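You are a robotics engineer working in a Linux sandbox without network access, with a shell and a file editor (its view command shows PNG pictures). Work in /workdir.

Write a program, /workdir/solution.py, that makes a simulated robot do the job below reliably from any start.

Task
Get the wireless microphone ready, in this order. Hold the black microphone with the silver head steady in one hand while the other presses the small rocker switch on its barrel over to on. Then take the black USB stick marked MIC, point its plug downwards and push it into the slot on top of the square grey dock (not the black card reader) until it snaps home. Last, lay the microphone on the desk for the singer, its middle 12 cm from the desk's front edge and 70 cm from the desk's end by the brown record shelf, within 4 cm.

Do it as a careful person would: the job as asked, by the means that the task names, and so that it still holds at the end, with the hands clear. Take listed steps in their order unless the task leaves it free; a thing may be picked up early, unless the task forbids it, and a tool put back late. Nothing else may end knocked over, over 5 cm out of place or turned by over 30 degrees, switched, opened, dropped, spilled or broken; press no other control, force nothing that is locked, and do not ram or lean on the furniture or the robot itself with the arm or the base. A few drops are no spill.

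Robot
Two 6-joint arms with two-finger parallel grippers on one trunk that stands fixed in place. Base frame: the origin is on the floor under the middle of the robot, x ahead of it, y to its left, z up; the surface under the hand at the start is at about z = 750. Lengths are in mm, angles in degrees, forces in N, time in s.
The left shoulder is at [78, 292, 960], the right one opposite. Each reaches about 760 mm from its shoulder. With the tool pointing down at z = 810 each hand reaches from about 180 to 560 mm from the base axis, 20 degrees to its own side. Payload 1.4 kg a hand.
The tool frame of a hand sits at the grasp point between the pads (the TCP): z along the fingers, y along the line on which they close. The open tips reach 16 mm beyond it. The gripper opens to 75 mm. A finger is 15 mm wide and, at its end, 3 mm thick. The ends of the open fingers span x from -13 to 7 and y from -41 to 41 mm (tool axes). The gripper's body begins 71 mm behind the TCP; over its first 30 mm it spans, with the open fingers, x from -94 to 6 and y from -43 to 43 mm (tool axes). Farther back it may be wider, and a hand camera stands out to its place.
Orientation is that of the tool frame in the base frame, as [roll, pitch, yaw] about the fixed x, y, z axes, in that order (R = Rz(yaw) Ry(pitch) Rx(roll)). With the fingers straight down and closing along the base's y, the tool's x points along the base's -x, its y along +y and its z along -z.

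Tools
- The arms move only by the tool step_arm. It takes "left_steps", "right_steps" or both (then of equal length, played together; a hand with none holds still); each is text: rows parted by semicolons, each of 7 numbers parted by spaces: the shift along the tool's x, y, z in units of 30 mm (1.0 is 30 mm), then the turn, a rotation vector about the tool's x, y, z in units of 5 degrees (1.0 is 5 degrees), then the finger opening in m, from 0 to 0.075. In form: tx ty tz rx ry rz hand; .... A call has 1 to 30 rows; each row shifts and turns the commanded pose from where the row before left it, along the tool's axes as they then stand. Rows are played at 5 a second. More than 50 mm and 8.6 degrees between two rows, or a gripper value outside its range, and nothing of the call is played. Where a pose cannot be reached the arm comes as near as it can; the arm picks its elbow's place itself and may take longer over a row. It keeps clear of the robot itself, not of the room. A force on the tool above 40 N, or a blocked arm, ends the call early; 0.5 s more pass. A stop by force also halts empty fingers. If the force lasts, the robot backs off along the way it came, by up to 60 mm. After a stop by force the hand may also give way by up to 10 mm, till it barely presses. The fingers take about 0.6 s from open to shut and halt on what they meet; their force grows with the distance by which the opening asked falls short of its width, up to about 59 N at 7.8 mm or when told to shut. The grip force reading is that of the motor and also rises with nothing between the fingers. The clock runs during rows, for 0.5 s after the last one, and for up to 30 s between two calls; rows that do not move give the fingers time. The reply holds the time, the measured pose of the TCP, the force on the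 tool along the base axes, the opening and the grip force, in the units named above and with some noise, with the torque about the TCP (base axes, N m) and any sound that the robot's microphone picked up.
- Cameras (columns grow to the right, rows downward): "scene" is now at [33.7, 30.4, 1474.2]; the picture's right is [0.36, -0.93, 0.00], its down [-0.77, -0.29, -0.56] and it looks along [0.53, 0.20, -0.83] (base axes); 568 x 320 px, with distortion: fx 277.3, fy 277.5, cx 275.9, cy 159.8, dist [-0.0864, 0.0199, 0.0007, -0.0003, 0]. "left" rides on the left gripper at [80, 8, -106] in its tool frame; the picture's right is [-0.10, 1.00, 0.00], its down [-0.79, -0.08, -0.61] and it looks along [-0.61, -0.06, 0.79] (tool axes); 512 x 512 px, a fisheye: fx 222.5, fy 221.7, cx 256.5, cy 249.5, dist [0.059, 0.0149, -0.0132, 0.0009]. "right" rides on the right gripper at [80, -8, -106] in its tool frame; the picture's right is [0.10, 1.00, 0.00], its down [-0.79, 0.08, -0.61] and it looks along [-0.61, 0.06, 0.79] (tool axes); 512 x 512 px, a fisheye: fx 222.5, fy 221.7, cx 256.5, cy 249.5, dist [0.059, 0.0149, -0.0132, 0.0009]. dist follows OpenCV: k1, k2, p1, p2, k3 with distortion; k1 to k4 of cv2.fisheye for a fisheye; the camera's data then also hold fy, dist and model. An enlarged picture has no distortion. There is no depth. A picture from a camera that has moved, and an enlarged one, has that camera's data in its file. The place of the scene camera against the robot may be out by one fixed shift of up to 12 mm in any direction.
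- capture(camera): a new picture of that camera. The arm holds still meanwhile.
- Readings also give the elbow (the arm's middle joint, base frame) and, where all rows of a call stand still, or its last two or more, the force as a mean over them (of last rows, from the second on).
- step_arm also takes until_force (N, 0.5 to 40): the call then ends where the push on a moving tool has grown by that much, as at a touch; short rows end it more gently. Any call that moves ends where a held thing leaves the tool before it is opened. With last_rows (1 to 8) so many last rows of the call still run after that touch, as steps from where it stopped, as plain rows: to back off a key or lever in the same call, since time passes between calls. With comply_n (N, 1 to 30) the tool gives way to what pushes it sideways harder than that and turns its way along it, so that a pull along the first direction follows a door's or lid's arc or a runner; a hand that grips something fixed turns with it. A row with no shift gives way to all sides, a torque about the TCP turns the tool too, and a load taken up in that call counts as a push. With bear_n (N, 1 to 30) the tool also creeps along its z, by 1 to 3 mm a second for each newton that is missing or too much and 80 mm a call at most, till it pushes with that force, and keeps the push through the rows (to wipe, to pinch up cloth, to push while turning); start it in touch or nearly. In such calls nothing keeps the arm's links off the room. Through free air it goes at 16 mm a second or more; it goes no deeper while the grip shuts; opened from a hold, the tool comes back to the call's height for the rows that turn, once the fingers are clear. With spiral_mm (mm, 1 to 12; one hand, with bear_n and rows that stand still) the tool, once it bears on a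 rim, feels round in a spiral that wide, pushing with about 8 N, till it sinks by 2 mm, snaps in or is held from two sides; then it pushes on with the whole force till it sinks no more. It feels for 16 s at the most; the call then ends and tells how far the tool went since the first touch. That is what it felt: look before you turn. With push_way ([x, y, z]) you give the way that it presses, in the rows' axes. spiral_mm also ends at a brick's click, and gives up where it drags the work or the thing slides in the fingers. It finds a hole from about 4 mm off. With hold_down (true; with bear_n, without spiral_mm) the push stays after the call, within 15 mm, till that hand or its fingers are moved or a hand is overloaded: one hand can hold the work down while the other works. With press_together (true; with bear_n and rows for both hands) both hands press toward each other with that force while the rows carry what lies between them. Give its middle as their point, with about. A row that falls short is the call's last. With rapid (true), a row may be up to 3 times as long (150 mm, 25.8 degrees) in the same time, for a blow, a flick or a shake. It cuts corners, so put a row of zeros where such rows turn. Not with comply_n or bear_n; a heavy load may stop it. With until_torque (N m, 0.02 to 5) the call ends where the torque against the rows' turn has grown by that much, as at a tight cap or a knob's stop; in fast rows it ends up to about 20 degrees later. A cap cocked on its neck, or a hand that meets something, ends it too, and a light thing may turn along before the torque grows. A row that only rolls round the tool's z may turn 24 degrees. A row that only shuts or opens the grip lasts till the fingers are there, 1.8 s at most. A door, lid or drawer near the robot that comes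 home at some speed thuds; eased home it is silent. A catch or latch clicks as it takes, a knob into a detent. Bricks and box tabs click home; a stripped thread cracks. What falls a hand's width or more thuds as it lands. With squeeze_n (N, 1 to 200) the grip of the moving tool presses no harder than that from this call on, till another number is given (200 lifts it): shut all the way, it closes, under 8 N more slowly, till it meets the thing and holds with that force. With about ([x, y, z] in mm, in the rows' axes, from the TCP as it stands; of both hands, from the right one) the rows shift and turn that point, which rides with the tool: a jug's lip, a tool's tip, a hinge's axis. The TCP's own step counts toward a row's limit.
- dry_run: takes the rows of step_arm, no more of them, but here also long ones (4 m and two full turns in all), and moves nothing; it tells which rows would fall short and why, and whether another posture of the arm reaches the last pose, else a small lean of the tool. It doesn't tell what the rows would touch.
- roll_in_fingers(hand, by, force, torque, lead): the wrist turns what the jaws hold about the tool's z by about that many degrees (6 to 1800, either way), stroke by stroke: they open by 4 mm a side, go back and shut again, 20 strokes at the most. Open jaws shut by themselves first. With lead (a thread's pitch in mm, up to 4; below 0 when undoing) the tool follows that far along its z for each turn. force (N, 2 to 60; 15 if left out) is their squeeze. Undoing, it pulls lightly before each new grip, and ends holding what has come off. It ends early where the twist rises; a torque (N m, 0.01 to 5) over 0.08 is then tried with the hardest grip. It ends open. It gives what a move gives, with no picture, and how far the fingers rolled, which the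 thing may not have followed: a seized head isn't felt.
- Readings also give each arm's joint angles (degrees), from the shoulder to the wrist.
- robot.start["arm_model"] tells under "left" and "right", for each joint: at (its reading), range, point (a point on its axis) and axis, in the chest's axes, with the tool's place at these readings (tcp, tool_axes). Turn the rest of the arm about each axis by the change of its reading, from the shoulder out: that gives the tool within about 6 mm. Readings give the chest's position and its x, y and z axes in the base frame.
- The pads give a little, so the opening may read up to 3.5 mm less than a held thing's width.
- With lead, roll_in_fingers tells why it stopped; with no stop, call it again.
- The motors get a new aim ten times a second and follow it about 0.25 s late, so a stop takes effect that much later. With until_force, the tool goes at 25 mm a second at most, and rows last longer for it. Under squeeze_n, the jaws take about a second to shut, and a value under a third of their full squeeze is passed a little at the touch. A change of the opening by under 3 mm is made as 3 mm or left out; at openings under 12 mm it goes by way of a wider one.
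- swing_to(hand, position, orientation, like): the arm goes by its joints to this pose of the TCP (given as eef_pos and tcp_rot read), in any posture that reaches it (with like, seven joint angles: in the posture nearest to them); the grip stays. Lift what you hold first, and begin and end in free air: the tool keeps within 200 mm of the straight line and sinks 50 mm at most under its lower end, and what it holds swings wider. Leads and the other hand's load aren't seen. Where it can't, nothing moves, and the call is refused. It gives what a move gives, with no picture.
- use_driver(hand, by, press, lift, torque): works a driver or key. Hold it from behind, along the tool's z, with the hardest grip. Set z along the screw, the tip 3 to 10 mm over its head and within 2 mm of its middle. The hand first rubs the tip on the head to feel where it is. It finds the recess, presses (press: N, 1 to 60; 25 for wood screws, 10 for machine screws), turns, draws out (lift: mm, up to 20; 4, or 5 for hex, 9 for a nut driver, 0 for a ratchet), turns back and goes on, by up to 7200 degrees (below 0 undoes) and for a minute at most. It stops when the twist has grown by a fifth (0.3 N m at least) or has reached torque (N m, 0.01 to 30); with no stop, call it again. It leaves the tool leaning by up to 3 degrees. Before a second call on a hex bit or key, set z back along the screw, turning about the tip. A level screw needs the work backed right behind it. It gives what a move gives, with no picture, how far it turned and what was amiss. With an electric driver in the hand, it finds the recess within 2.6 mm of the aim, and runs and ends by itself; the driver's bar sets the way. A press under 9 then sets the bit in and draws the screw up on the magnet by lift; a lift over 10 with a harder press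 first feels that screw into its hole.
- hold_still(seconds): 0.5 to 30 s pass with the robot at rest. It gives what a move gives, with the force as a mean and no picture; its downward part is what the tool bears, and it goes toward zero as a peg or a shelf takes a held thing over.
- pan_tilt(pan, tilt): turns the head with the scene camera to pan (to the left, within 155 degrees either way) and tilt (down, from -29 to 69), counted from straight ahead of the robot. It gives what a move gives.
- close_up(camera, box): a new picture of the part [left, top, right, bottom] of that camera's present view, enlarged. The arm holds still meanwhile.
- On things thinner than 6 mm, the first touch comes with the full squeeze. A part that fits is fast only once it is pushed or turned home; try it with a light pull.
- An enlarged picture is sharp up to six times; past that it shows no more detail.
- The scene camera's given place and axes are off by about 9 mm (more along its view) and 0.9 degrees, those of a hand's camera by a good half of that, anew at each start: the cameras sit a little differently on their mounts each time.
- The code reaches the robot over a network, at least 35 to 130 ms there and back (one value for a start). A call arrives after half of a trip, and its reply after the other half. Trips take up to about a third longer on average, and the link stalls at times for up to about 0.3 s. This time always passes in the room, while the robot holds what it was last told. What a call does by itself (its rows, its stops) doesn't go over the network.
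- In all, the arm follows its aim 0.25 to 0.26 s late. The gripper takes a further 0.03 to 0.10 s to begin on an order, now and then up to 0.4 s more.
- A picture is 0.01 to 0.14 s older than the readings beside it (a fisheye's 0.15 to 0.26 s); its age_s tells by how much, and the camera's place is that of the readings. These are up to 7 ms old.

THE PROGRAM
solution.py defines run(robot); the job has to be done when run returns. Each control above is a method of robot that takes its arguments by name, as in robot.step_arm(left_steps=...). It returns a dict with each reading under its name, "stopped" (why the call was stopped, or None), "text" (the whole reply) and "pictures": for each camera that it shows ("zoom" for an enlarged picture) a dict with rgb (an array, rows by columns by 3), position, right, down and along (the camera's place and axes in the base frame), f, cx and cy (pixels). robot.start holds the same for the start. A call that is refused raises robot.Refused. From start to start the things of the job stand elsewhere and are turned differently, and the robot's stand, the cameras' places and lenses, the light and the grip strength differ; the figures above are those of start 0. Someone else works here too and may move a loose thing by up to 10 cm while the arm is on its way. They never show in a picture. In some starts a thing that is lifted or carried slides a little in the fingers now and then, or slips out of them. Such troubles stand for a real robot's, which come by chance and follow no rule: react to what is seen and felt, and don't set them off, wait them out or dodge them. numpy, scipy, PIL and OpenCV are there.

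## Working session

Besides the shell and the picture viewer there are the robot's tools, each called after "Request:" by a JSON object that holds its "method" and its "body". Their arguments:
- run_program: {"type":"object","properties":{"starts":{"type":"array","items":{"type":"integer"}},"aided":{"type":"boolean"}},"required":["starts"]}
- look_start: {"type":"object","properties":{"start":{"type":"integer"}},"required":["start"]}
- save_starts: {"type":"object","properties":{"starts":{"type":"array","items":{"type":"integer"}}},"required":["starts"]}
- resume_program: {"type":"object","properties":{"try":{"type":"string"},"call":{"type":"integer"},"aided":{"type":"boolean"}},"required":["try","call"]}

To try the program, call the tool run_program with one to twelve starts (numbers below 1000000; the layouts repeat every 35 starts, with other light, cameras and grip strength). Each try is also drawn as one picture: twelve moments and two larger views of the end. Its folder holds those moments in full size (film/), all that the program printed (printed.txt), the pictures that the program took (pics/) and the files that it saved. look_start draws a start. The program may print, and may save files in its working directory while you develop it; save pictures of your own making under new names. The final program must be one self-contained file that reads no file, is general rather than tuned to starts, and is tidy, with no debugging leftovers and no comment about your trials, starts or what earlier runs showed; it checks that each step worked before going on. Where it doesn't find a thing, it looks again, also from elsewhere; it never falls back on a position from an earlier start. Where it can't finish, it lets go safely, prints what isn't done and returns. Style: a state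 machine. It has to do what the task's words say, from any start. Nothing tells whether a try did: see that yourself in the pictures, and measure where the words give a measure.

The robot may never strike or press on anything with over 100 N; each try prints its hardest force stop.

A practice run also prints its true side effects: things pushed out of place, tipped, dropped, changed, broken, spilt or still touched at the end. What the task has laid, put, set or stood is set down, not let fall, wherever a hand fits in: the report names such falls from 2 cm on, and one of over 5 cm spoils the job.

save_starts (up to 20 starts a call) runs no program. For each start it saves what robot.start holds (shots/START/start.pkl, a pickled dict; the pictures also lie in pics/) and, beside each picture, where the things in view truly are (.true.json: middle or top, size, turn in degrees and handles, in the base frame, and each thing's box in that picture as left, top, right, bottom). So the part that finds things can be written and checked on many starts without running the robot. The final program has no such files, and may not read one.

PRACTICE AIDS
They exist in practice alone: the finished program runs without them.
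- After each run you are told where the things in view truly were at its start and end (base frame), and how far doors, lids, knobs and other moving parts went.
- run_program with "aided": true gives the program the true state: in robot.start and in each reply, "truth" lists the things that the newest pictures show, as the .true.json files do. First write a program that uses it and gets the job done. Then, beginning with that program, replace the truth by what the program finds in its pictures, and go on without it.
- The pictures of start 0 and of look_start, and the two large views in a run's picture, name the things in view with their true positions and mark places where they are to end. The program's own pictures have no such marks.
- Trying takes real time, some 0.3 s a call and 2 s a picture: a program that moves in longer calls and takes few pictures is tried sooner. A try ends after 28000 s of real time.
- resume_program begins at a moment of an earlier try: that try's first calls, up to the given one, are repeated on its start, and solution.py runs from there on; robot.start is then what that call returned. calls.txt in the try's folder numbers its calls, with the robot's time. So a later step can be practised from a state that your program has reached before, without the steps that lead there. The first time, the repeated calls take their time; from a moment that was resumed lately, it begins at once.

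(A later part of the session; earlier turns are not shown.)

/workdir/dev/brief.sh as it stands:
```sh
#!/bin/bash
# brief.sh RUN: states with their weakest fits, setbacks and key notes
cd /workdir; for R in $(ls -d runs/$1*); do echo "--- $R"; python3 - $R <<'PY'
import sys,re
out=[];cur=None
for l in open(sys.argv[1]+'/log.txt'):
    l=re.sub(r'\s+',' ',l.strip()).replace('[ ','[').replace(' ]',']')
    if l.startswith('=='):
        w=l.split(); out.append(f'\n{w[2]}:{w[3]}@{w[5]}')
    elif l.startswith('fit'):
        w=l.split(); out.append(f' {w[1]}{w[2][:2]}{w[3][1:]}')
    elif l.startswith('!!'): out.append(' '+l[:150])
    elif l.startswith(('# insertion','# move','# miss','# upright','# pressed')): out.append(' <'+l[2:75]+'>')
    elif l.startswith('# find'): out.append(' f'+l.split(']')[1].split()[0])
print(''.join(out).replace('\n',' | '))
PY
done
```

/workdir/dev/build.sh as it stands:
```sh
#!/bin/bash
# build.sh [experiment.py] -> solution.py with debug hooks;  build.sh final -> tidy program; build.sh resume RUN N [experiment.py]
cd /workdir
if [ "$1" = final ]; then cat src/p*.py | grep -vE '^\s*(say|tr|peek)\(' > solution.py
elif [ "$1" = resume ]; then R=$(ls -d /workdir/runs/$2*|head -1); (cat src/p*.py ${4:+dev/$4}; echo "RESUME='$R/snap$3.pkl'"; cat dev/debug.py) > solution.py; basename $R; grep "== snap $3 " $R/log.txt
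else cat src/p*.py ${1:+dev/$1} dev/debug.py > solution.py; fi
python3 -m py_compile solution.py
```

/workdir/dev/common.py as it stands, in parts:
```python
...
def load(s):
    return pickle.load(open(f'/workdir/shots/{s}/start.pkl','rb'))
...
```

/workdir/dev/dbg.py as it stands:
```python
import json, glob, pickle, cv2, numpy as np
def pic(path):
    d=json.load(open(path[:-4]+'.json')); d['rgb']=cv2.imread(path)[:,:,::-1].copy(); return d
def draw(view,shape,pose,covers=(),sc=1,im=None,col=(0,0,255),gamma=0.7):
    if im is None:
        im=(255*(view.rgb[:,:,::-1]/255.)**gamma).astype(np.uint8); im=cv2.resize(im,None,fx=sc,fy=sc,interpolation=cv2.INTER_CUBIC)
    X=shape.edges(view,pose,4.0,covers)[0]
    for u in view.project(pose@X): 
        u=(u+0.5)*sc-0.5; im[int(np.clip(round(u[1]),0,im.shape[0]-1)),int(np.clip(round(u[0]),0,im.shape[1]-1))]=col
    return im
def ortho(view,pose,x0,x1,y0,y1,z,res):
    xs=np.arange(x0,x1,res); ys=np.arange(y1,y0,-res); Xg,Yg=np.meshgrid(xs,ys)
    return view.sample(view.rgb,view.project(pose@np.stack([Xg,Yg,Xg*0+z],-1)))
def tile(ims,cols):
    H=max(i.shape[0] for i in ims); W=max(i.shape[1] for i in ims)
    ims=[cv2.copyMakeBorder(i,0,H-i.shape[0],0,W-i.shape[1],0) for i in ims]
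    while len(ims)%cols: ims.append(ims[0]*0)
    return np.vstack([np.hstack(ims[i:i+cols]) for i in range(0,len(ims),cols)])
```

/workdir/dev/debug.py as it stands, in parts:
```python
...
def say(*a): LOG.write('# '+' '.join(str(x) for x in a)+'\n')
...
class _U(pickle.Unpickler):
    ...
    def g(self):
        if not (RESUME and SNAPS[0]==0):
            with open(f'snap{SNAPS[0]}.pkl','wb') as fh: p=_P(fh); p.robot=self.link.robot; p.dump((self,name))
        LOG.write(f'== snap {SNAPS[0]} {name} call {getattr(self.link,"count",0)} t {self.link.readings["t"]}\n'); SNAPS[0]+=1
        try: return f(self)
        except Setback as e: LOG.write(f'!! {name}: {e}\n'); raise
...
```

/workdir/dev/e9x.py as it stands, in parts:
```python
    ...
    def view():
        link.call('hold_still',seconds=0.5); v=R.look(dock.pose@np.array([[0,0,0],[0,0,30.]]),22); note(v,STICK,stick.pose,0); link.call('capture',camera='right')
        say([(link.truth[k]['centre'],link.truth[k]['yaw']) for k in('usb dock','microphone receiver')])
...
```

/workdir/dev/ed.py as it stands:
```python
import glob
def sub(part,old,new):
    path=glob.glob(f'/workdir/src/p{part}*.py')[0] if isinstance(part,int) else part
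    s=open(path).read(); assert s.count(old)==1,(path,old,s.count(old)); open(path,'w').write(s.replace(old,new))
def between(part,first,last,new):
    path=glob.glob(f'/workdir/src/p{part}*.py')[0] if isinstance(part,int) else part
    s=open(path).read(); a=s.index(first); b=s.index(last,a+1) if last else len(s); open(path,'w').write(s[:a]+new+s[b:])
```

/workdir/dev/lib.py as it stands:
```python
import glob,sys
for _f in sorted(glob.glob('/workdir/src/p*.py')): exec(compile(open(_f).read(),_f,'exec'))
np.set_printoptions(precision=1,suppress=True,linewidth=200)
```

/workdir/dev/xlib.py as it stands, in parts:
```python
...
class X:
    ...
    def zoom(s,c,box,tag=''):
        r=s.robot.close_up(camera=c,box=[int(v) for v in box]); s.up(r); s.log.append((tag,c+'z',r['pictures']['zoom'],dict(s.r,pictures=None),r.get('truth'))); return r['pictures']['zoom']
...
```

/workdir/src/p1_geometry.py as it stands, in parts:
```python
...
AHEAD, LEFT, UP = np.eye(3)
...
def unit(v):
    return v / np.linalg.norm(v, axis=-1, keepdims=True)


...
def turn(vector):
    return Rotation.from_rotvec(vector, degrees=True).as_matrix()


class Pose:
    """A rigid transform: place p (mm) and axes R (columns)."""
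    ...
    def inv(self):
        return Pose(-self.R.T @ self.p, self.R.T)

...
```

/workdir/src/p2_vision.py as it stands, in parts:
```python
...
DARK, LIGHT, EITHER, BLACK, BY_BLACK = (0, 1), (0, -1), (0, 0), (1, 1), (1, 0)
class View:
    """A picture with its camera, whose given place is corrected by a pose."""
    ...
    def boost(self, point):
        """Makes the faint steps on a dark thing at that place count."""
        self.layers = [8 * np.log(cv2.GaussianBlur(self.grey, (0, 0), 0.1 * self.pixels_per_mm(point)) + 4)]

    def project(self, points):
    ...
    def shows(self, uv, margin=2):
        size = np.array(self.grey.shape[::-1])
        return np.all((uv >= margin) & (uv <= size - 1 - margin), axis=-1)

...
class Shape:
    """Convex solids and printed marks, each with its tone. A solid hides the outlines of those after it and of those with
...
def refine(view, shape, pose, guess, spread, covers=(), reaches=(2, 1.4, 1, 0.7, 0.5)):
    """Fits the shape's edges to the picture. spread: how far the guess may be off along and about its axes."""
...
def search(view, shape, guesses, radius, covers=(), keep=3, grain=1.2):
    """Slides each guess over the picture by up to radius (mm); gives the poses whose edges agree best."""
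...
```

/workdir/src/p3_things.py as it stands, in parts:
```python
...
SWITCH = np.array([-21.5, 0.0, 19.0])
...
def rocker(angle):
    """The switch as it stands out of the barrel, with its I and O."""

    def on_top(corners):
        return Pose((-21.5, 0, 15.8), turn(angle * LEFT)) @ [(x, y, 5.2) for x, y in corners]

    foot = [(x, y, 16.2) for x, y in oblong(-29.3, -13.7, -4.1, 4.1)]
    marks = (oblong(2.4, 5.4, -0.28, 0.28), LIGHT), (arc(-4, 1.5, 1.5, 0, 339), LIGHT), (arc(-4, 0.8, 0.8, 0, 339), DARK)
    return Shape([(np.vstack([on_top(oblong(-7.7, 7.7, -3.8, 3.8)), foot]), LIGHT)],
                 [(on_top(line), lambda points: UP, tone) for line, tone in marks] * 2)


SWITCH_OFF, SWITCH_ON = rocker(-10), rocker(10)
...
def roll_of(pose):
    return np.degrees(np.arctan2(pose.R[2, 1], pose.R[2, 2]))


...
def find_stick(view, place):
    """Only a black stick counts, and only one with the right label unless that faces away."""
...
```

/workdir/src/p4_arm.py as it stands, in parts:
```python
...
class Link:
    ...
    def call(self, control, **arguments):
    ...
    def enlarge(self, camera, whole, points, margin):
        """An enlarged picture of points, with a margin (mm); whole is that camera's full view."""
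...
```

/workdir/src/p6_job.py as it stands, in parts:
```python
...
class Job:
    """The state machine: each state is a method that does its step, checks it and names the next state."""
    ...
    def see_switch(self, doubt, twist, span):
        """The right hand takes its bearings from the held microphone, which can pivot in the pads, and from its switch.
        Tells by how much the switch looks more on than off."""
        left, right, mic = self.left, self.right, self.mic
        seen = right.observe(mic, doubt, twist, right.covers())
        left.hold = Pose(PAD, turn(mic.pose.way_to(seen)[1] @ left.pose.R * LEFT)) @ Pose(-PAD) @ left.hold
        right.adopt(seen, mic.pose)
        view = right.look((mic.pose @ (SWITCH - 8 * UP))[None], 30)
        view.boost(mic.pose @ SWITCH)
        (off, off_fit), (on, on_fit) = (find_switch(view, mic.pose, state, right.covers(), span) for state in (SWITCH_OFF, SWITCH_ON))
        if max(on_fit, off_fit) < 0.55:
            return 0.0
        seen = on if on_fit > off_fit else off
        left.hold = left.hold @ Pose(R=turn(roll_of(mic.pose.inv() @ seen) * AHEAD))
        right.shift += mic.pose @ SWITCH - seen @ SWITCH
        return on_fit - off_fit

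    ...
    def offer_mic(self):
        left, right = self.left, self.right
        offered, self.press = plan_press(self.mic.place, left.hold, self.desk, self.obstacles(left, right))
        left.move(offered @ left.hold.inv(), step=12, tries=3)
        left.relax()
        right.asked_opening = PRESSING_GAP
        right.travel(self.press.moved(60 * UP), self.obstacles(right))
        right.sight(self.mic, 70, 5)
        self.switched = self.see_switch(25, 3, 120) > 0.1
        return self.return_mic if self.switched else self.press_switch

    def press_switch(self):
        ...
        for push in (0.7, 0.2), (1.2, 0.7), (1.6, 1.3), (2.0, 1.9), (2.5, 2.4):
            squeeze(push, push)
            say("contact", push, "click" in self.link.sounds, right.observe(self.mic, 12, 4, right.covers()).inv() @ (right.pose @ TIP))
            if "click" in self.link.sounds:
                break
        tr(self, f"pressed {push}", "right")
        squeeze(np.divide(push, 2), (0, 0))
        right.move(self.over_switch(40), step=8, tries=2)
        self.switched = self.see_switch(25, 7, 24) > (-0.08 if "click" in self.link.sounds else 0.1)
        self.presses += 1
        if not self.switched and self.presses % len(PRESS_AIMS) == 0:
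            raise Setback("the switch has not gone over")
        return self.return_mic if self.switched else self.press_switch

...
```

```bash
cd /workdir && cp -r src src_ctx9a; dev/brief.sh 052; grep -h "contact\|# touch \|# touched" runs/052_*/log.txt | cut -c1-100 | head -70
```

```text
--- runs/052_start0
 | 0:clear_hands@0 | 1:survey@3 f0.9 f0.78 f0.91 | 2:gauge_cameras@9 0ot.90 1ot.00 | 3:take_mic@17 2mi.98 3mi.95 | 4:offer_mic@29 4mi.89 5mi.90 6of.59 7on.29 | 5:press_switch@37 8mi.92 9of.47 10on.22 11mi.93 12of.38 13on.18 14mi.95 15mi.95 <pressed (1.2, 0.7) true [463.0, 49.0, 796.0] tilt 81 roll 9 yaw -68 sw [4> 16mi.89 17of.64 18on.26 | 6:press_switch@61 19mi.92 20of.52 21on.20 22mi.90 23of.40 24on.24 25mi.94 26mi.94 27mi.93 28mi.92 <pressed (2.0, 1.9) true [465.0, 49.0, 797.0] tilt 81 roll 9 yaw -68 sw [4> 29mi.91 30of.26 31on.76 | 7:return_mic@92 | 8:survey@103 f0.0 f0.89 f0.75 f0.91 | 9:take_stick@110 <insertion 12.088556619867315 0 55 room 9.908186312673495> 32st.92 33st.84 | 10:aim_stick@125 34st.97 35do.76 36ot.90 37st.97 | 11:enter_slot@135 38st.97 39ot.86 40ot.86 41ot.84 42ot.85 | 12:straighten@149 43ot.84 <upright [0.3 -1.1 -9.9]> | 13:push_home@155 | 14:leave_stick@158 | 15:survey@162 f0.0 f0.89 | 16:check_place@167 <miss [-166.3 -191.7 -0.]> | 17:take_mic@167 44mi.97 45mi.93 | 18:lay_mic@182 | 19:survey@191 f0.93 | 20:check_place@195 <miss [-11. -8.5 -0.]>
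--- runs/052_start10
 | 0:clear_hands@0 | 1:survey@2 f0.86 f0.95 f0.48 f0.57 f0.9 | 2:gauge_cameras@10 0ot.98 1ot.00 | 3:take_mic@18 2mi.98 3mi.72 | 4:offer_mic@30 4mi.93 5mi.93 6of.67 7on.25 | 5:press_switch@38 8mi.91 9of.45 10on.18 11mi.86 12of.28 13on.21 14mi.89 15mi.90 <pressed (1.2, 0.7) true [431.0, -9.0, 808.0] tilt 79 roll 2 yaw -70 sw [4> 16mi.91 17of.22 18on.71 | 6:return_mic@62 | 7:survey@73 f0.86 f0.94 f0.59 f0.5 f0.9 | 8:take_stick@81 <insertion 20.0 180 30 room 6.296324048171448> <move stick 16.44972462982843 right (array([-30.9, 17.5, 0.]), array([0. ,> 19st.93 20st.94 | 9:survey@101 f0.87 f0.95 f0.52 f0.61 | 10:take_stick@108 <insertion 20.0 180 30 room -190.0> !! take_stick: neither hand reaches the MIC stick | 11:recover@108 | 12:survey@108 f0.85 f0.95 f0.56 f0.51 f0.91 | 13:take_stick@116 <insertion 20.0 180 30 room 17.87492427748174> 21st.97 22st.97 | 14:hand_over@128 23st.97 24ot.98 25ot.92 26ot.85 27ot.85 28ot.50 29ot.75 30ot.89 | 15:aim_stick@151 31st.88 32do.88 33ot.65 34st.88 | 16:enter_slot@161 35st.82 36ot.75 37ot.76 38ot.76 39ot.76 40ot.76 41ot.77 42ot.74 | 17:straighten@184 43ot.76 <upright [0. 0.5 -10.2]> | 18:push_home@190 | 19:leave_stick@192 | 20:survey@196 f0.87 | 21:check_place@200 <miss [-150.5 -179.7 -0.]> | 22:take_mic@200 44mi.98 45mi.97 | 23:lay_mic@215 | 24:survey@223 f0.95 | 25:check_place@227 <miss [6.2 0.2 -0.]>
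--- runs/052_start13
 | 0:clear_hands@0 | 1:survey@2 f0.84 f0.91 f0.94 | 2:gauge_cameras@8 0ot.99 1ot.00 | 3:take_mic@16 2mi.98 3mi.74 | 4:offer_mic@28 4mi.90 5mi.93 6of.97 7on.38 | 5:press_switch@36 8mi.90 9of.79 10on.35 11mi.88 12of.65 13on.25 14mi.88 <pressed (0.7, 0.2) true [429.0, -80.0, 805.0] tilt 80 roll -3 yaw -75 sw > 15mi.91 16of.29 17on.91 | 6:return_mic@55 | 7:survey@66 f0.92 f0.9 f0.93 | 8:take_stick@72 <insertion 13.75 90 55 room -190.0> <move stick 9.766091672194012 right (array([-21.8, 35.7, 0.]), array([0. ,> 18st.96 19st.97 | 9:survey@91 f0.91 f0.9 f0.95 | 10:take_stick@97 <insertion 13.75 90 55 room 13.177859932140853> 20st.93 21st.93 | 11:hand_over@113 22st.97 23ot.00 24ot.59 25ot.98 26ot.59 27ot.97 28ot.68 | 12:aim_stick@135 29st.72 30do.55 31ot.70 32st.95 | 13:enter_slot@145 33st.91 34ot.84 35ot.82 36ot.83 37ot.83 38ot.82 39ot.84 | 14:straighten@165 40ot.60 41ot.60 <upright [-0.2 -0.2 -10.]> | 15:push_home@171 | 16:leave_stick@174 | 17:survey@178 f0.91 | 18:check_place@182 <miss [-149.3 -172.7 -0.]> | 19:take_mic@182 42mi.96 43mi.92 | 20:lay_mic@197 | 21:survey@206 f0.95 | 22:check_place@210 <miss [-6.8 1.8 -0.]>
--- runs/052_start5
 | 0:clear_hands@0 | 1:survey@2 f0.85 f0.93 f0.94 | 2:gauge_cameras@8 0ot.00 1ot.00 | 3:take_mic@16 2mi.98 3mi.73 | 4:offer_mic@28 4mi.84 5mi.90 6of.92 7on.35 | 5:press_switch@36 8mi.88 9of.83 10on.21 11mi.88 12of.71 13on.28 14mi.91 15mi.84 16mi.64 17mi.88 18mi.47 19mi.74 20mi.47 21mi.85 <pressed (2.5, 2.4) true [447.0, -57.0, 795.0] tilt 97 roll 2 yaw -66 sw [> 22mi.80 23of.92 24on.46 | 6:press_switch@68 25mi.76 26of.91 27on.32 28mi.73 29of.85 30on.31 31mi.80 32mi.74 33mi.75 34mi.68 <pressed (2.0, 1.9) true [448.0, -56.0, 792.0] tilt 102 roll 2 yaw -65 sw > 35mi.87 36of.29 37on.92 | 7:return_mic@96 | 8:survey@109 f0.89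 f0.93 f0.94 | 9:take_stick@115 <insertion 17.5 -90 40 room 4.958410577744624> <move stick 15.567401453948005 left (array([-34.3, 10.2, 0.]), array([0., > 38st.92 39st.93 | 10:survey@139 f0.86 f0.93 f0.94 | 11:take_stick@145 <insertion 17.5 -90 40 room 17.691097872866045> 40st.96 41st.87 | 12:hand_over@157 42st.97 43ot.73 44ot.78 45ot.88 46ot.72 47ot.82 48ot.67 | 13:aim_stick@180 49st.00 50do.90 51ot.86 52st.00 | 14:enter_slot@191 53st.82 54ot.83 55ot.80 56ot.79 57ot.79 58ot.82 59ot.82 | 15:withdraw_plug@211 60ot.83 | 16:enter_slot@214 61st.86 62ot.81 63ot.81 64ot.80 65ot.80 66ot.80 67ot.80 | 17:straighten@234 68ot.87 <upright [-0.3 -0. -9.3]> | 18:push_home@240 | 19:leave_stick@245 | 20:survey@249 f0.88 | 21:check_place@253 <miss [-160. -179.9 -0.]> | 22:take_mic@253 69mi.97 70mi.94 | 23:lay_mic@265 | 24:survey@273 f0.95 | 25:check_place@277 <miss [8.8 4.4 -0.]>
# touch 4.5
# touched [ -7.1 -25.8  -3.3] [-0.1  0.1  1.9] [ 0.2 -0.  -0.5]
# contact (0.7, 0.2) False [-16.9  -6.4  19.5]
# contact (1.2, 0.7) True [-13.3  -9.1  17.6]
# contact (0.7, 0.2) False [-20.4 -10.   19.4]
# contact (1.2, 0.7) False [-20.3  -9.9  19.4]
# contact (1.6, 1.3) False [-19.9  -9.6  18.5]
# contact (2.0, 1.9) True [ -7.6 -12.   14.3]
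# touch 6.8
# touched [  2.9 -22.7   0.2] [ 1.8  1.3 -2.2] [-1.3 -0.1 -0.5]
# touch 3.2
# touched [ -7.7 -17.4  -5.1] [-1.8 -0.5  2.3] [ 0.3 -0.3  0.4]
# touch 2.7
# touched [ -3.3 -11.3   2. ] [-0.2 -0.2 -1.6] [-0.1 -0.8 -0.3]
# contact (0.7, 0.2) False [-17.1  -6.2  21.7]
# contact (1.2, 0.7) True [-14.7  -7.4  17.8]
# touch 6.7
# touched [-17.9   6.6   0.2] [ 2.7  0.1 -0.7] [0.5 0.6 0. ]
# touch 4.0
# touched [-10.4 -14.3  -2.2] [-0.1 -0.3 -2. ] [ 0.1 -0.5  0.1]
# touch 3.7
# touched [ -2.6 -15.5   0. ] [ 1.4  0.4 -2. ] [ 1.2 -0.6  1.2]
# touch 0.4
# touched [12.7 11.2 -9.7] [0.7 0.4 1.8] [-0.8  0.3  1.8]
# contact (0.7, 0.2) True [-15.   -6.4  19.6]
# touch 3.9
# touched [ 9.1  2.9 -1. ] [-1.5  1.   2.4] [ 0.9 -0.6  0. ]
# touch 3.9
# touched [14.4 14.4 -6.9] [0.4 1.2 1.1] [-1.3  1.2 -0.7]
# touch 2.4
# touched [10.4 19.7 -9.8] [-0.4 -0.   2. ] [-0.6  0.3  1.6]
# touch 2.7
# touched [ 3.5 -4.3  5.4] [-1.2 -0.4  0.5] [-0.6  0.3  0.4]
# contact (0.7, 0.2) False [-18.8  -5.6  24.1]
# contact (1.2, 0.7) False [-18.1  -4.9  23.2]
# contact (1.6, 1.3) False [-18.5  -4.3  22.3]
# contact (2.0, 1.9) False [-12.7  -5.5  22. ]
# contact (2.5, 2.4) False [-11.6  -7.5  22.7]
# contact (0.7, 0.2) False [-18.6  -7.8  20.4]
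# contact (1.2, 0.7) False [-17.6  -7.6  20.2]
# contact (1.6, 1.3) False [-17.8  -7.5  20.5]
# contact (2.0, 1.9) True [-15.1  -7.5  19. ]
# touch 3.4
# touched [ -5.  -11.3   2.9] [-2.8 -0.8  0.2] [-1.9  1.6 -0.3]
# touch 4.4
# touched [ -1.4 -13.3  -2.7] [-3.5 -0.1  1.1] [-0.4  0.1  0. ]
# touch 5.2
# touched [ 3.5 -8.7  0.8] [0.1 0.1 0.6] [ 0.4 -0.1 -2.1]
```

```bash
cd /workdir && grep -h "# pressed\|heard" runs/052_start0/log.txt | cut -c1-220; grep -h "# find MIC" runs/052_start10/log.txt | cut -c1-200; ls runs/052_start10/pics | head -60 | tr '\n' ' '
```

```text
53 95.5 l n2  [443.2, 98.2, 799.9] [148.5, 52.0, 88.4] F[-0.7, -0.6, -2.9] o31.6/57.2 ['heard: click']
# pressed (1.2, 0.7) true [463.0, 49.0, 796.0] tilt 81 roll 9 yaw -68 sw [452.0, 71.0, 809.0] -9.3 | believed [459.2  20.1 803.7] pitch 8 roll 1 yaw -66 sw [449.4  41.8 819.7]
84 125.4 l n2  [445.5, 98.3, 801.4] [147.8, 52.1, 88.1] F[0.2, -0.9, -3.4] o31.6/57.9 ['heard: click']
# pressed (2.0, 1.9) true [465.0, 49.0, 797.0] tilt 81 roll 9 yaw -68 sw [454.0, 70.0, 811.0] 10.0 | believed [462.   20.2 804.8] pitch 7 roll -2 yaw -66 sw [453.   42.1 821.1]
157 240.7 r n11  [632.4, -72.6, 819.8] [-179.8, 48.4, -177.9] F[-2.5, -1.0, 0.2] o17.9/59.1 ['heard: snap']
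# find MIC stick [ 238. -511.  750.] 0.48 (array([ 239. , -515.9,  754.5]), 40, 180)
# find MIC stick [652.  -4. 750.] 0.57 (array([623.1,   6.6, 759.5]), -137, -90)
# find MIC stick [403. -22. 750.] 0.9 (array([401.9, -24.7, 754.5]), -45, 0)
# find MIC stick [652.  -4. 750.] 0.59 (array([648.6,  16.8, 754.5]), 129, 180)
# find MIC stick [ 238. -511.  750.] 0.5 (array([ 239. , -515.9,  754.5]), 40, 180)
# find MIC stick [403. -22. 750.] 0.9 (array([401.9, -24.7, 754.5]), -45, 0)
# find MIC stick [ 238. -511.  750.] 0.52 (array([ 239.8, -507.8,  759.5]), -138, -90)
# find MIC stick [652.  -4. 750.] 0.61 (array([624.1,   8.1, 759.5]), 49, 90)
# find MIC stick [652.  -4. 750.] 0.56 (array([647.4,  15.8, 754.5]), 132, 180)
# find MIC stick [ 238. -511.  750.] 0.51 (array([ 240.2, -514.5,  754.5]), 40, 180)
# find MIC stick [370.  -4. 750.] 0.91 (array([368.9,  -7.2, 754.5]), -42, 0)
000_left.json 000_left.png 000_right.json 000_right.png 000_scene.json 000_scene.png 006_scene.json 006_scene.png 007_zoom.json 007_zoom.png 008_zoom.json 008_zoom.png 009_zoom.json 009_zoom.png 011_zoom.json 011_zoom.png 012_zoom.json 012_zoom.png 017_zoom.json 017_zoom.png 023_zoom.json 023_zoom.png 029_zoom.json 029_zoom.png 032_zoom.json 032_zoom.png 047_zoom.json 047_zoom.png 049_zoom.json 049_zoom.png 050_zoom.json 050_zoom.png 054_zoom.json 054_zoom.png 055_zoom.json 055_zoom.png 059_zoom.json 059_zoom.png 060_zoom.json 060_zoom.png 067_zoom.json 067_zoom.png 071_zoom.json 071_zoom.png 072_right.json 072_right.png 078_zoom.json 078_zoom.png 079_zoom.json 079_zoom.png 097_scene.json 097_scene.png 098_zoom.json 098_zoom.png 099_zoom.json 099_zoom.png 100_zoom.json 100_zoom.png 101_zoom.json 101_zoom.png 
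```

```bash
cd /workdir/dev && python3 - <<'EOF'
import cv2,numpy as np
from dbg import tile
fs=['052_start0/fit06','052_start0/fit09','052_start0/fit17','052_start10/fit06','052_start10/fit09','052_start10/fit17']
cv2.imwrite('v.png',tile([cv2.resize(cv2.imread(f'/workdir/runs/{f}.png'),None,fx=.8,fy=.8,interpolation=cv2.INTER_AREA) for f in fs],3))
EOF
cat > e19.py <<'EOF'
def survey(self):
    self.link.call("pan_tilt", pan=-8, tilt=52); self.link.call("hold_still", seconds=0.6)
    r=self.link.call("capture", camera="scene"); whole=View(r["pictures"]["scene"])
    for t in r['truth']:
        if t['name'] in ('usb stick','microphone receiver'):
            place=np.array(t['centre'],float)
            pose,score=find_stick(View(self.link.enlarge("scene",whole,place[None],40)),place)
            say(t['name'],place,round(score,2),pose and round(roll_of(pose)))
Job.survey=survey
EOF
cd .. && dev/build.sh e19.py
```

```text
(no output)
```

View /workdir/dev/v.png

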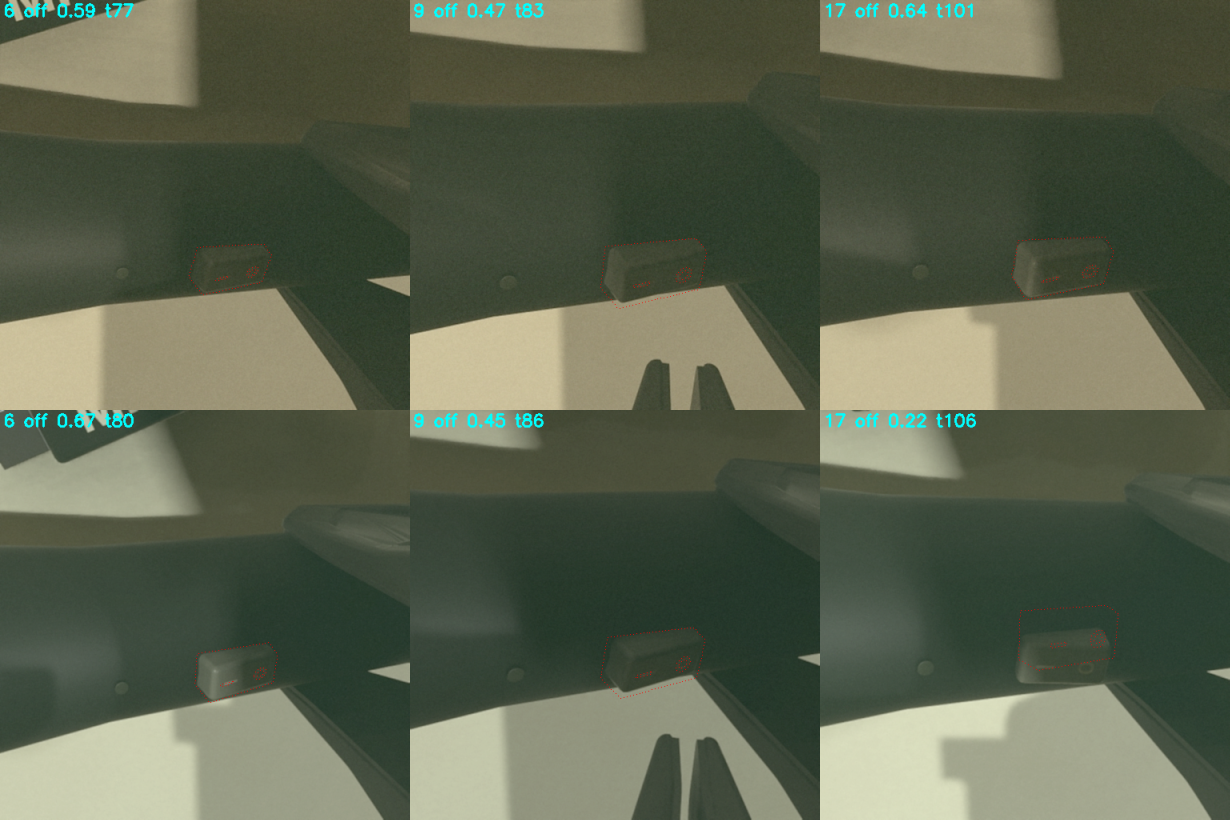

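Request:
{"method": "run_program", "body": {"starts": [10], "aided": true}}

```text
start 10: the program ran to its end; ended at 9 s after 5 calls; force stops 0; side effects: none; picture: runs/053_start10/film.png
truly, at the start (base frame, mm): wireless microphone middle [522.0, 101.0, 772.0], turned -135.0 degrees; microphone switch middle [516.0, 124.0, 787.0], turned to -10.0 degrees (shut -10.0, open 10.0); usb dock middle [549.0, -119.0, 764.0], turned -49.0 degrees; pitch wheel middle [382.0, -403.0, 790.0], turned to -0.0 degrees (shut -40.0, open 40.0); modulation wheel middle [361.0, -425.0, 790.0], turned to -0.0 degrees (shut 0.0, open 80.0); octave down button middle [425.0, -445.0, 807.0], slid to -0.0 (shut 0.0, open 2.0); volume slider middle [338.0, -447.0, 813.0], slid to 22.0 (shut 0.0, open 44.0); octave up button middle [405.0, -466.0, 807.0], slid to -0.0 (shut 0.0, open 2.0); usb stick middle [545.0, -240.0, 754.0], turned -65.0 degrees; midi keyboard power switch middle [382.0, -489.0, 808.0], turned to 10.0 degrees (shut -10.0, open 10.0); usb stick middle [561.0, -351.0, 754.0], turned -73.0 degrees; first octave c key middle [322.0, -477.0, 799.0], turned to -0.0 degrees (shut 0.0, open 3.0); usb stick middle [582.0, -306.0, 754.0], turned -35.0 degrees; usb stick middle [585.0, -259.0, 754.0], turned -57.0 degrees; first octave c sharp key middle [338.0, -508.0, 804.0], turned to -0.0 degrees (shut 0.0, open 3.0); first octave d key middle [305.0, -497.0, 799.0], turned to -0.0 degrees (shut 0.0, open 3.0)
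truly, at the end (base frame, mm): wireless microphone middle [522.0, 101.0, 772.0], turned -135.0 degrees; usb dock middle [549.0, -119.0, 764.0], turned -49.0 degrees; first octave g key middle [255.0, -547.0, 799.0], turned to -0.0 degrees (shut 0.0, open 3.0); first octave f key middle [272.0, -528.0, 799.0], turned to -0.0 degrees (shut 0.0, open 3.0); first octave a key middle [237.0, -566.0, 799.0], turned to -0.0 degrees (shut 0.0, open 3.0); first octave f sharp key middle [289.0, -559.0, 804.0], turned to -0.0 degrees (shut 0.0, open 3.0); first octave g sharp key middle [270.0, -579.0, 804.0], turned to -0.0 degrees (shut 0.0, open 3.0); first octave e key middle [286.0, -515.0, 799.0], turned to -0.0 degrees (shut 0.0, open 3.0); first octave b key middle [219.0, -584.0, 799.0], turned to -0.0 degrees (shut 0.0, open 3.0); first octave a sharp key middle [251.0, -599.0, 804.0], turned to -0.0 degrees (shut 0.0, open 3.0); first octave d sharp key middle [318.0, -529.0, 804.0], turned to -0.0 degrees (shut 0.0, open 3.0); first octave d key middle [305.0, -497.0, 799.0], turned to -0.0 degrees (shut 0.0, open 3.0); second octave c key middle [206.0, -598.0, 799.0], turned to -0.0 degrees (shut 0.0, open 3.0); first octave c sharp key middle [338.0, -508.0, 804.0], turned to -0.0 degrees (shut 0.0, open 3.0); second octave c sharp key middle [222.0, -629.0, 804.0], turned to -0.0 degrees (shut 0.0, open 3.0); first octave c key middle [322.0, -477.0, 799.0], turned to -0.0 degrees (shut 0.0, open 3.0)
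truly, parts that move: microphone switch turns from -10 (shut) to 10 (open) degrees: -10 at the start, -10 to -10 on the way, -10 at the end; pitch wheel turns from -40 (shut) to 40 (open) degrees: -0 at the start, -0 to -0 on the way, -0 at the end; modulation wheel turns from 0 (shut) to 80 (open) degrees: -0 at the start, -0 to -0 on the way, -0 at the end; octave down button slides from 0 (shut) to 2 (open) mm: -0 at the start, -0 to -0 on the way, -0 at the end; volume slider slides from 0 (shut) to 44 (open) mm: 22 at the start, 22 to 22 on the way, 22 at the end; octave up button slides from 0 (shut) to 2 (open) mm: -0 at the start, -0 to -0 on the way, -0 at the end; midi keyboard power switch turns from -10 (shut) to 10 (open) degrees: 10 at the start, 10 to 10 on the way, 10 at the end; first octave c key turns from 0 (shut) to 3 (open) degrees: -0 at the start, -0 to -0 on the way, -0 at the end
NOT done: switch the microphone on
NOT done: plug the MIC stick into the dock
NOT done: lay the microphone at the singer's place
```

```bash
cd /workdir/dev && cat ../runs/053_start10/log.txt | grep '#'; python3 - <<'EOF'
import cv2,glob
from dbg import tile
fs=sorted(glob.glob('/workdir/runs/053_start10/pics/*zoom.png'))
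cv2.imwrite('v.png',tile([cv2.imread(f)[:,124:444] for f in fs],5))
EOF
cat > t40.py <<'EOF'
from lib import *
import pickle
P=lambda t:Pose(*t)
def variant(S,tone): return Shape([(S.solids[0][0],tone)],S.marks)
def fs(view, mic, state, covers, span, spread):
    guesses = [mic @ Pose(R=turn(roll * AHEAD)) for roll in range(-span, span + 1, 8)]
    guesses = [guess for guess in guesses if guess.R[:, 2] @ unit(view.eye - guess @ SWITCH) > 0.25 and view.shows(view.project(guess @ SWITCH), 50)]
    fits = [refine(view, state, start, guess, spread, covers, reaches=(0.7, 0.5, 0.3)) for guess in guesses for start in search(view, state, [guess], 4, covers, grain=0.2)]
    return max(fits, key=lambda fit: fit[1], default=(mic, 0.0))
for run in sorted(glob.glob('/workdir/runs/05[02]*')):
    F=pickle.load(open(run+'/fits.pkl','rb')); n=0
    for a,f in enumerate(F):
        if f['name']=='off' and n<8:
            n+=1
            v=View(f['pic']); g=P(f['guess']); v.boost(g@SWITCH)
            cov=[Pose(np.array(f['readings']['right_eef_pos']))@np.zeros((4,3))][:0]
            out=[]
            for tone,spread in ((EITHER,(4,1,1,4,.3,.3)),(EITHER,(4,2.5,2.5,4,.3,.3))):
                r=[fs(v,g,variant(S,tone),cov,24,spread) for S in (SWITCH_OFF,SWITCH_ON)]
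                b=max(r,key=lambda x:x[1])[0]
                out.append(f'{r[0][1]:.2f}/{r[1][1]:.2f} {g.inv()@(b@SWITCH)-SWITCH} r{roll_of(g.inv()@b):.0f}')
            print(run[-11:],a,f"{f['score']:.2f}/{F[a+1]['score']:.2f} |",' | '.join(out))
EOF
python3 t40.py
```

```text
050_start13 6 0.97/0.42 | 0.97/0.56 [-0.1  3.5 -1.1] r-13 | 0.97/0.53 [-0.8  4.1 -2.8] r-15
050_start13 9 0.74/0.27 | 0.85/0.44 [-0.2 -0.6 -1.3] r0 | 0.86/0.43 [-0.7  0.4 -2.3] r-0
050_start13 12 0.66/0.26 | 0.83/0.42 [-0.7 -0.5 -1.6] r-3 | 0.84/0.45 [-0.8 -0.4 -1.7] r-1
050_start13 17 0.30/0.88 | 0.48/0.89 [-0.1 -1.3 -0.9] r1 | 0.49/0.92 [-0.9  0.2 -2.6] r1
050_start27 6 0.87/0.30 | 0.87/0.48 [ 0.7  2.4 -1.1] r-11 | 0.89/0.50 [-0.1  3.1 -2.6] r-9
050_start27 9 0.86/0.26 | 0.87/0.50 [-0.1 -0.9 -0.5] r4 | 0.87/0.48 [-0.9  0.2 -2.1] r3
050_start27 12 0.94/0.62 | 0.92/0.51 [-0.2 -0.1 -1.1] r-1 | 0.92/0.52 [-0.7  0.6 -2. ] r-2
050_start27 17 0.30/0.89 | 0.58/0.90 [ 0.4 -1.5  0. ] r5 | 0.55/0.91 [ 0.3 -1.2 -0.3] r6
/050_start5 6 0.89/0.29 | 0.88/0.48 [ 0.1  3.6 -1.3] r-13 | 0.90/0.51 [-0.5  4.2 -2.8] r-11
/050_start5 9 0.76/0.24 | 0.81/0.48 [-0.1  0.2 -1. ] r-2 | 0.81/0.49 [-0.8  1.2 -2.3] r-1
/050_start5 12 0.62/0.36 | 0.74/0.41 [-0.2 -0.8 -0.8] r1 | 0.75/0.43 [-0.5 -0.2 -1.5] r0
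/050_start5 24 0.89/0.39 | 0.88/0.50 [-0.2 -9.5 -3. ] r29 | 0.90/0.50 [-0.2 -9.1 -3.4] r27
/050_start5 27 0.76/0.24 | 0.82/0.54 [ 0.8  0.4 -1.5] r-5 | 0.87/0.52 [-0.2  1.8 -3.4] r-3
/050_start5 30 0.57/0.31 | 0.78/0.45 [ 0.4 -1.  -2. ] r-1 | 0.82/0.47 [ 0.  -0.4 -2.5] r-0
/050_start5 38 0.89/0.27 | 0.90/0.54 [ 0.7 -1.5 -1.3] r2 | 0.93/0.55 [ 0.1 -0.  -3. ] r4
/050_start5 41 0.82/0.24 | 0.82/0.53 [ 1.1 -1.  -1.7] r-1 | 0.92/0.51 [-0.   0.9 -3.8] r3
/052_start0 6 0.59/0.29 | 0.81/0.54 [ 1.9  4.5 -0.2] r-12 | 0.82/0.53 [ 2.   4.4 -0. ] r-10
/052_start0 9 0.47/0.22 | 0.77/0.47 [ 0.8 -0.3 -1.9] r-3 | 0.80/0.45 [ 0.4  0.4 -2.4] r-0
/052_start0 12 0.38/0.18 | 0.74/0.40 [ 1.  -1.  -1.2] r1 | 0.74/0.40 [ 0.4  0.2 -2.3] r-3
/052_start0 17 0.64/0.26 | 0.71/0.49 [ 1.1 -0.4 -1.8] r-3 | 0.76/0.50 [ 0.5  0.9 -3.3] r-1
/052_start0 20 0.52/0.20 | 0.78/0.41 [ 1.2 -1.6 -1.3] r3 | 0.86/0.45 [ 0.6 -0.2 -2.5] r6
/052_start0 23 0.40/0.24 | 0.79/0.47 [ 0.8 -1.2 -1.7] r1 | 0.79/0.46 [ 0.6 -0.5 -2.2] r-1
/052_start0 30 0.26/0.76 | 0.63/0.87 [ 0.9 -1.8 -1.6] r1 | 0.61/0.88 [ 0.9 -1.4 -2. ] r2
052_start10 6 0.67/0.25 | 0.83/0.46 [ 1.7  5.  -1.9] r-20 | 0.80/0.46 [ 1.2  5.6 -3.3] r-23
052_start10 9 0.45/0.18 | 0.77/0.39 [ 0.8 -0.1 -2.1] r-4 | 0.80/0.39 [ 0.4  0.4 -2.5] r-3
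052_start10 12 0.28/0.21 | 0.68/0.40 [ 0.9 -0.4 -1.7] r-1 | 0.67/0.41 [ 0.5  0.1 -2.1] r-2
052_start10 17 0.22/0.71 | 0.50/0.87 [ 1.2 -1.3 -1.2] r2 | 0.50/0.88 [ 0.6 -0.3 -2.3] r1
052_start13 6 0.97/0.38 | 0.97/0.54 [-0.2  3.8 -1.7] r-17 | 0.98/0.59 [-0.6  4.3 -3. ] r-16
052_start13 9 0.79/0.35 | 0.92/0.45 [-0.2 -0.9 -1.6] r-1 | 0.94/0.47 [-0.5 -0.1 -2.3] r4
052_start13 12 0.65/0.25 | 0.79/0.40 [-0.4 -0.8 -2. ] r-2 | 0.79/0.44 [-0.5 -0.6 -2.2] r-0
052_start13 16 0.29/0.91 | 0.58/0.93 [ 0.2 -1.1 -0.7] r1 | 0.59/0.93 [-0.1 -0.4 -1.6] r-1
/052_start5 6 0.92/0.35 | 0.92/0.51 [-0.6  3.6 -1. ] r-13 | 0.93/0.52 [-0.8  3.8 -1.6] r-14
/052_start5 9 0.83/0.21 | 0.85/0.47 [-0.5 -0.4 -1.2] r-0 | 0.84/0.48 [-0.8  0.2 -1.8] r-1
/052_start5 12 0.71/0.28 | 0.81/0.44 [-0.3 -1.2 -0.1] r4 | 0.82/0.48 [-0.5 -0.8 -0.6] r4
/052_start5 23 0.92/0.46 | 0.93/0.56 [ 1.  -0.6 -0.9] r-1 | 0.91/0.64 [ 1.  -0.2 -1.4] r0
/052_start5 26 0.91/0.32 | 0.93/0.55 [ 0.6  1.2 -0.1] r-3 | 0.94/0.53 [ 0.6  1.5 -0.6] r-4
/052_start5 29 0.85/0.31 | 0.80/0.51 [ 0.8  0.3 -1.6] r-7 | 0.80/0.52 [ 0.9 -0.  -1.3] r-7
/052_start5 36 0.29/0.92 | 0.54/0.94 [-0.3 -0.3 -0.7] r0 | 0.55/0.92 [-0.1  1.  -2.6] r-1Traceback (most recent call last):
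  File "<stdin>", line 4, in <module>
  File "/workdir/dev/dbg.py", line 15, in tile
    H=max(i.shape[0] for i in ims); W=max(i.shape[1] for i in ims)
ValueError: max() iterable argument is empty
```

View /workdir/dev/v.png

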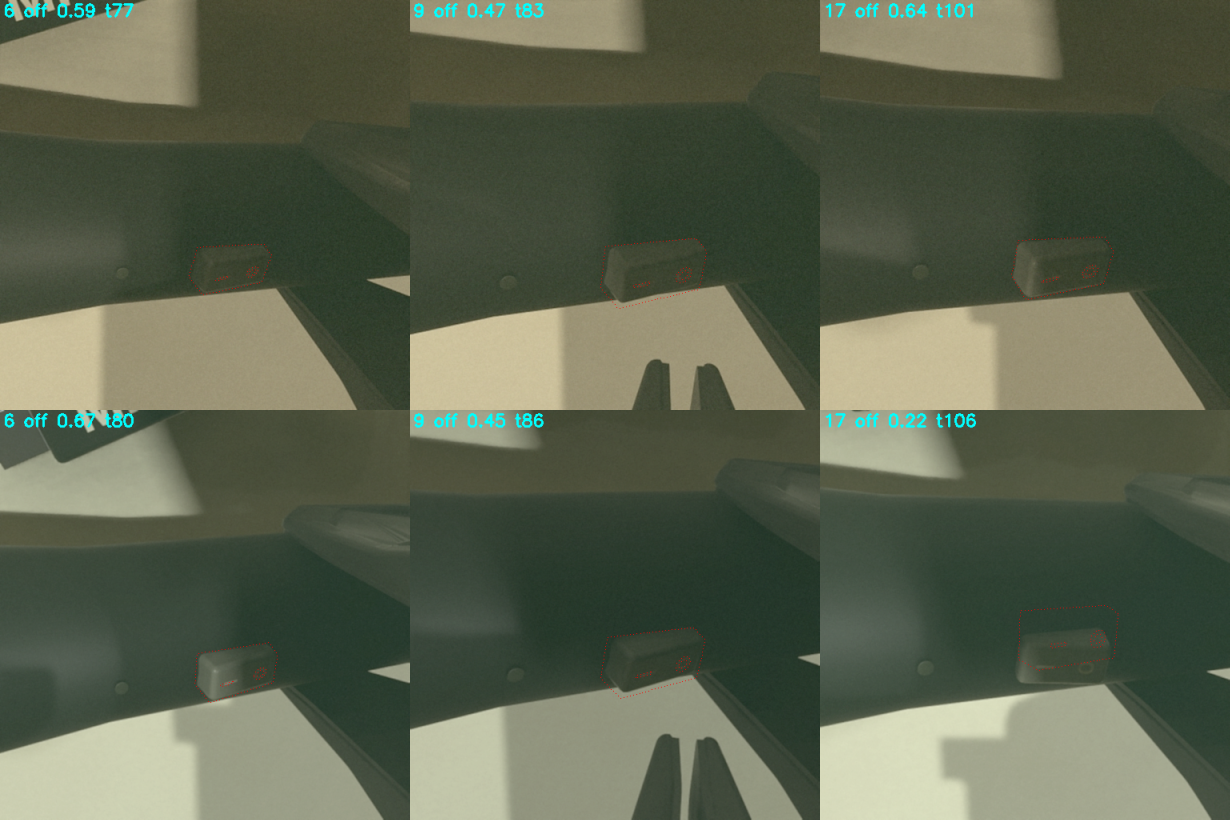

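```bash
cd /workdir/dev && cat > /tmp/ed1.py <<'EOF'
from ed import *
sub(3,'foot]), LIGHT)],','foot]), EITHER)],')
sub(6,'''        if max(on_fit, off_fit) < 0.55:
            return 0.0
        seen = on if on_fit > off_fit else off
        left.hold = left.hold @ Pose(R=turn(roll_of(mic.pose.inv() @ seen) * AHEAD))
        right.shift += mic.pose @ SWITCH - seen @ SWITCH
        return on_fit - off_fit''','''        if max(on_fit, off_fit) > 0.66:
            seen = on if on_fit > off_fit else off
            left.hold = left.hold @ Pose(R=turn(roll_of(mic.pose.inv() @ seen) * AHEAD))
            right.shift += mic.pose @ SWITCH - seen @ SWITCH
        return on_fit - off_fit''')
sub(6,'self.see_switch(25, 3, 120) > 0.1','self.see_switch(25, 3, 120) > 0.2')
sub(6,'(-0.08 if "click" in self.link.sounds else 0.1)','(0 if "click" in self.link.sounds else 0.2)')
EOF
PYTHONPATH=. python3 /tmp/ed1.py; cat > e19.py <<'EOF'
def survey(self):
    self.link.call("pan_tilt", pan=3, tilt=54); self.link.call("hold_still", seconds=0.6)
    r=self.link.call("capture", camera="scene"); whole=View(r["pictures"]["scene"])
    for place in [(545,-240,754),(561,-351,754),(582,-306,754),(585,-259,754),(410,-14,754)]:
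        place=np.array(place,float)
        pose,score=find_stick(View(self.link.enlarge("scene",whole,place[None],40)),place)
        say(place,round(score,2),pose and round(roll_of(pose)))
Job.survey=survey
EOF
cd .. && dev/build.sh e19.py
```

```text
(no output)
```

Request:
{"method": "run_program", "body": {"starts": [10], "aided": true}}

```text
start 10: the program ran to its end; ended at 22 s after 10 calls; force stops 0; side effects: none; picture: runs/054_start10/film.png
truly, at the start (base frame, mm): wireless microphone middle [522.0, 101.0, 772.0], turned -135.0 degrees; microphone switch middle [516.0, 124.0, 787.0], turned to -10.0 degrees (shut -10.0, open 10.0); usb dock middle [549.0, -119.0, 764.0], turned -49.0 degrees; pitch wheel middle [382.0, -403.0, 790.0], turned to -0.0 degrees (shut -40.0, open 40.0); modulation wheel middle [361.0, -425.0, 790.0], turned to -0.0 degrees (shut 0.0, open 80.0); octave down button middle [425.0, -445.0, 807.0], slid to -0.0 (shut 0.0, open 2.0); volume slider middle [338.0, -447.0, 813.0], slid to 22.0 (shut 0.0, open 44.0); octave up button middle [405.0, -466.0, 807.0], slid to -0.0 (shut 0.0, open 2.0); usb stick middle [545.0, -240.0, 754.0], turned -65.0 degrees; midi keyboard power switch middle [382.0, -489.0, 808.0], turned to 10.0 degrees (shut -10.0, open 10.0); usb stick middle [561.0, -351.0, 754.0], turned -73.0 degrees; first octave c key middle [322.0, -477.0, 799.0], turned to -0.0 degrees (shut 0.0, open 3.0); usb stick middle [582.0, -306.0, 754.0], turned -35.0 degrees; usb stick middle [585.0, -259.0, 754.0], turned -57.0 degrees; first octave c sharp key middle [338.0, -508.0, 804.0], turned to -0.0 degrees (shut 0.0, open 3.0); first octave d key middle [305.0, -497.0, 799.0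], turned to -0.0 degrees (shut 0.0, open 3.0)
truly, at the end (base frame, mm): wireless microphone middle [522.0, 101.0, 772.0], turned -135.0 degrees; usb dock middle [549.0, -119.0, 764.0], turned -49.0 degrees; first octave g key middle [255.0, -547.0, 799.0], turned to -0.0 degrees (shut 0.0, open 3.0); first octave f key middle [272.0, -528.0, 799.0], turned to -0.0 degrees (shut 0.0, open 3.0); first octave a key middle [237.0, -566.0, 799.0], turned to -0.0 degrees (shut 0.0, open 3.0); first octave f sharp key middle [289.0, -559.0, 804.0], turned to -0.0 degrees (shut 0.0, open 3.0); first octave g sharp key middle [270.0, -579.0, 804.0], turned to -0.0 degrees (shut 0.0, open 3.0); first octave e key middle [286.0, -515.0, 799.0], turned to -0.0 degrees (shut 0.0, open 3.0); first octave b key middle [219.0, -584.0, 799.0], turned to -0.0 degrees (shut 0.0, open 3.0); first octave a sharp key middle [251.0, -599.0, 804.0], turned to -0.0 degrees (shut 0.0, open 3.0); first octave d sharp key middle [318.0, -529.0, 804.0], turned to -0.0 degrees (shut 0.0, open 3.0); first octave d key middle [305.0, -497.0, 799.0], turned to -0.0 degrees (shut 0.0, open 3.0); second octave c key middle [206.0, -598.0, 799.0], turned to -0.0 degrees (shut 0.0, open 3.0); first octave c sharp key middle [338.0, -508.0, 804.0], turned to -0.0 degrees (shut 0.0, open 3.0); second octave c sharp key middle [222.0, -629.0, 804.0], turned to -0.0 degrees (shut 0.0, open 3.0); first octave c key middle [322.0, -477.0, 799.0], turned to -0.0 degrees (shut 0.0, open 3.0)
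truly, parts that move: microphone switch turns from -10 (shut) to 10 (open) degrees: -10 at the start, -10 to -10 on the way, -10 at the end; pitch wheel turns from -40 (shut) to 40 (open) degrees: -0 at the start, -0 to -0 on the way, -0 at the end; modulation wheel turns from 0 (shut) to 80 (open) degrees: -0 at the start, -0 to -0 on the way, -0 at the end; octave down button slides from 0 (shut) to 2 (open) mm: -0 at the start, -0 to -0 on the way, -0 at the end; volume slider slides from 0 (shut) to 44 (open) mm: 22 at the start, 22 to 22 on the way, 22 at the end; octave up button slides from 0 (shut) to 2 (open) mm: -0 at the start, -0 to -0 on the way, -0 at the end; midi keyboard power switch turns from -10 (shut) to 10 (open) degrees: 10 at the start, 10 to 10 on the way, 10 at the end; first octave c key turns from 0 (shut) to 3 (open) degrees: -0 at the start, -0 to -0 on the way, -0 at the end
NOT done: switch the microphone on
NOT done: plug the MIC stick into the dock
NOT done: lay the microphone at the singer's place
```

```bash
cd /workdir/dev && cat ../runs/054_start10/log.txt | grep '#'; python3 - <<'EOF'
import cv2,glob
from dbg import tile
fs=sorted(glob.glob('/workdir/runs/054_start10/pics/*zoom.png'))
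cv2.imwrite('v.png',tile([cv2.imread(f)[:,84:484] for f in fs],3))
EOF
```

```text
# [ 545. -240.  754.] 0.0 None
# [ 561. -351.  754.] 0.0 None
# [ 582. -306.  754.] 0.0 None
# [ 585. -259.  754.] 0.0 None
# [410. -14. 754.] 0.92 0
```

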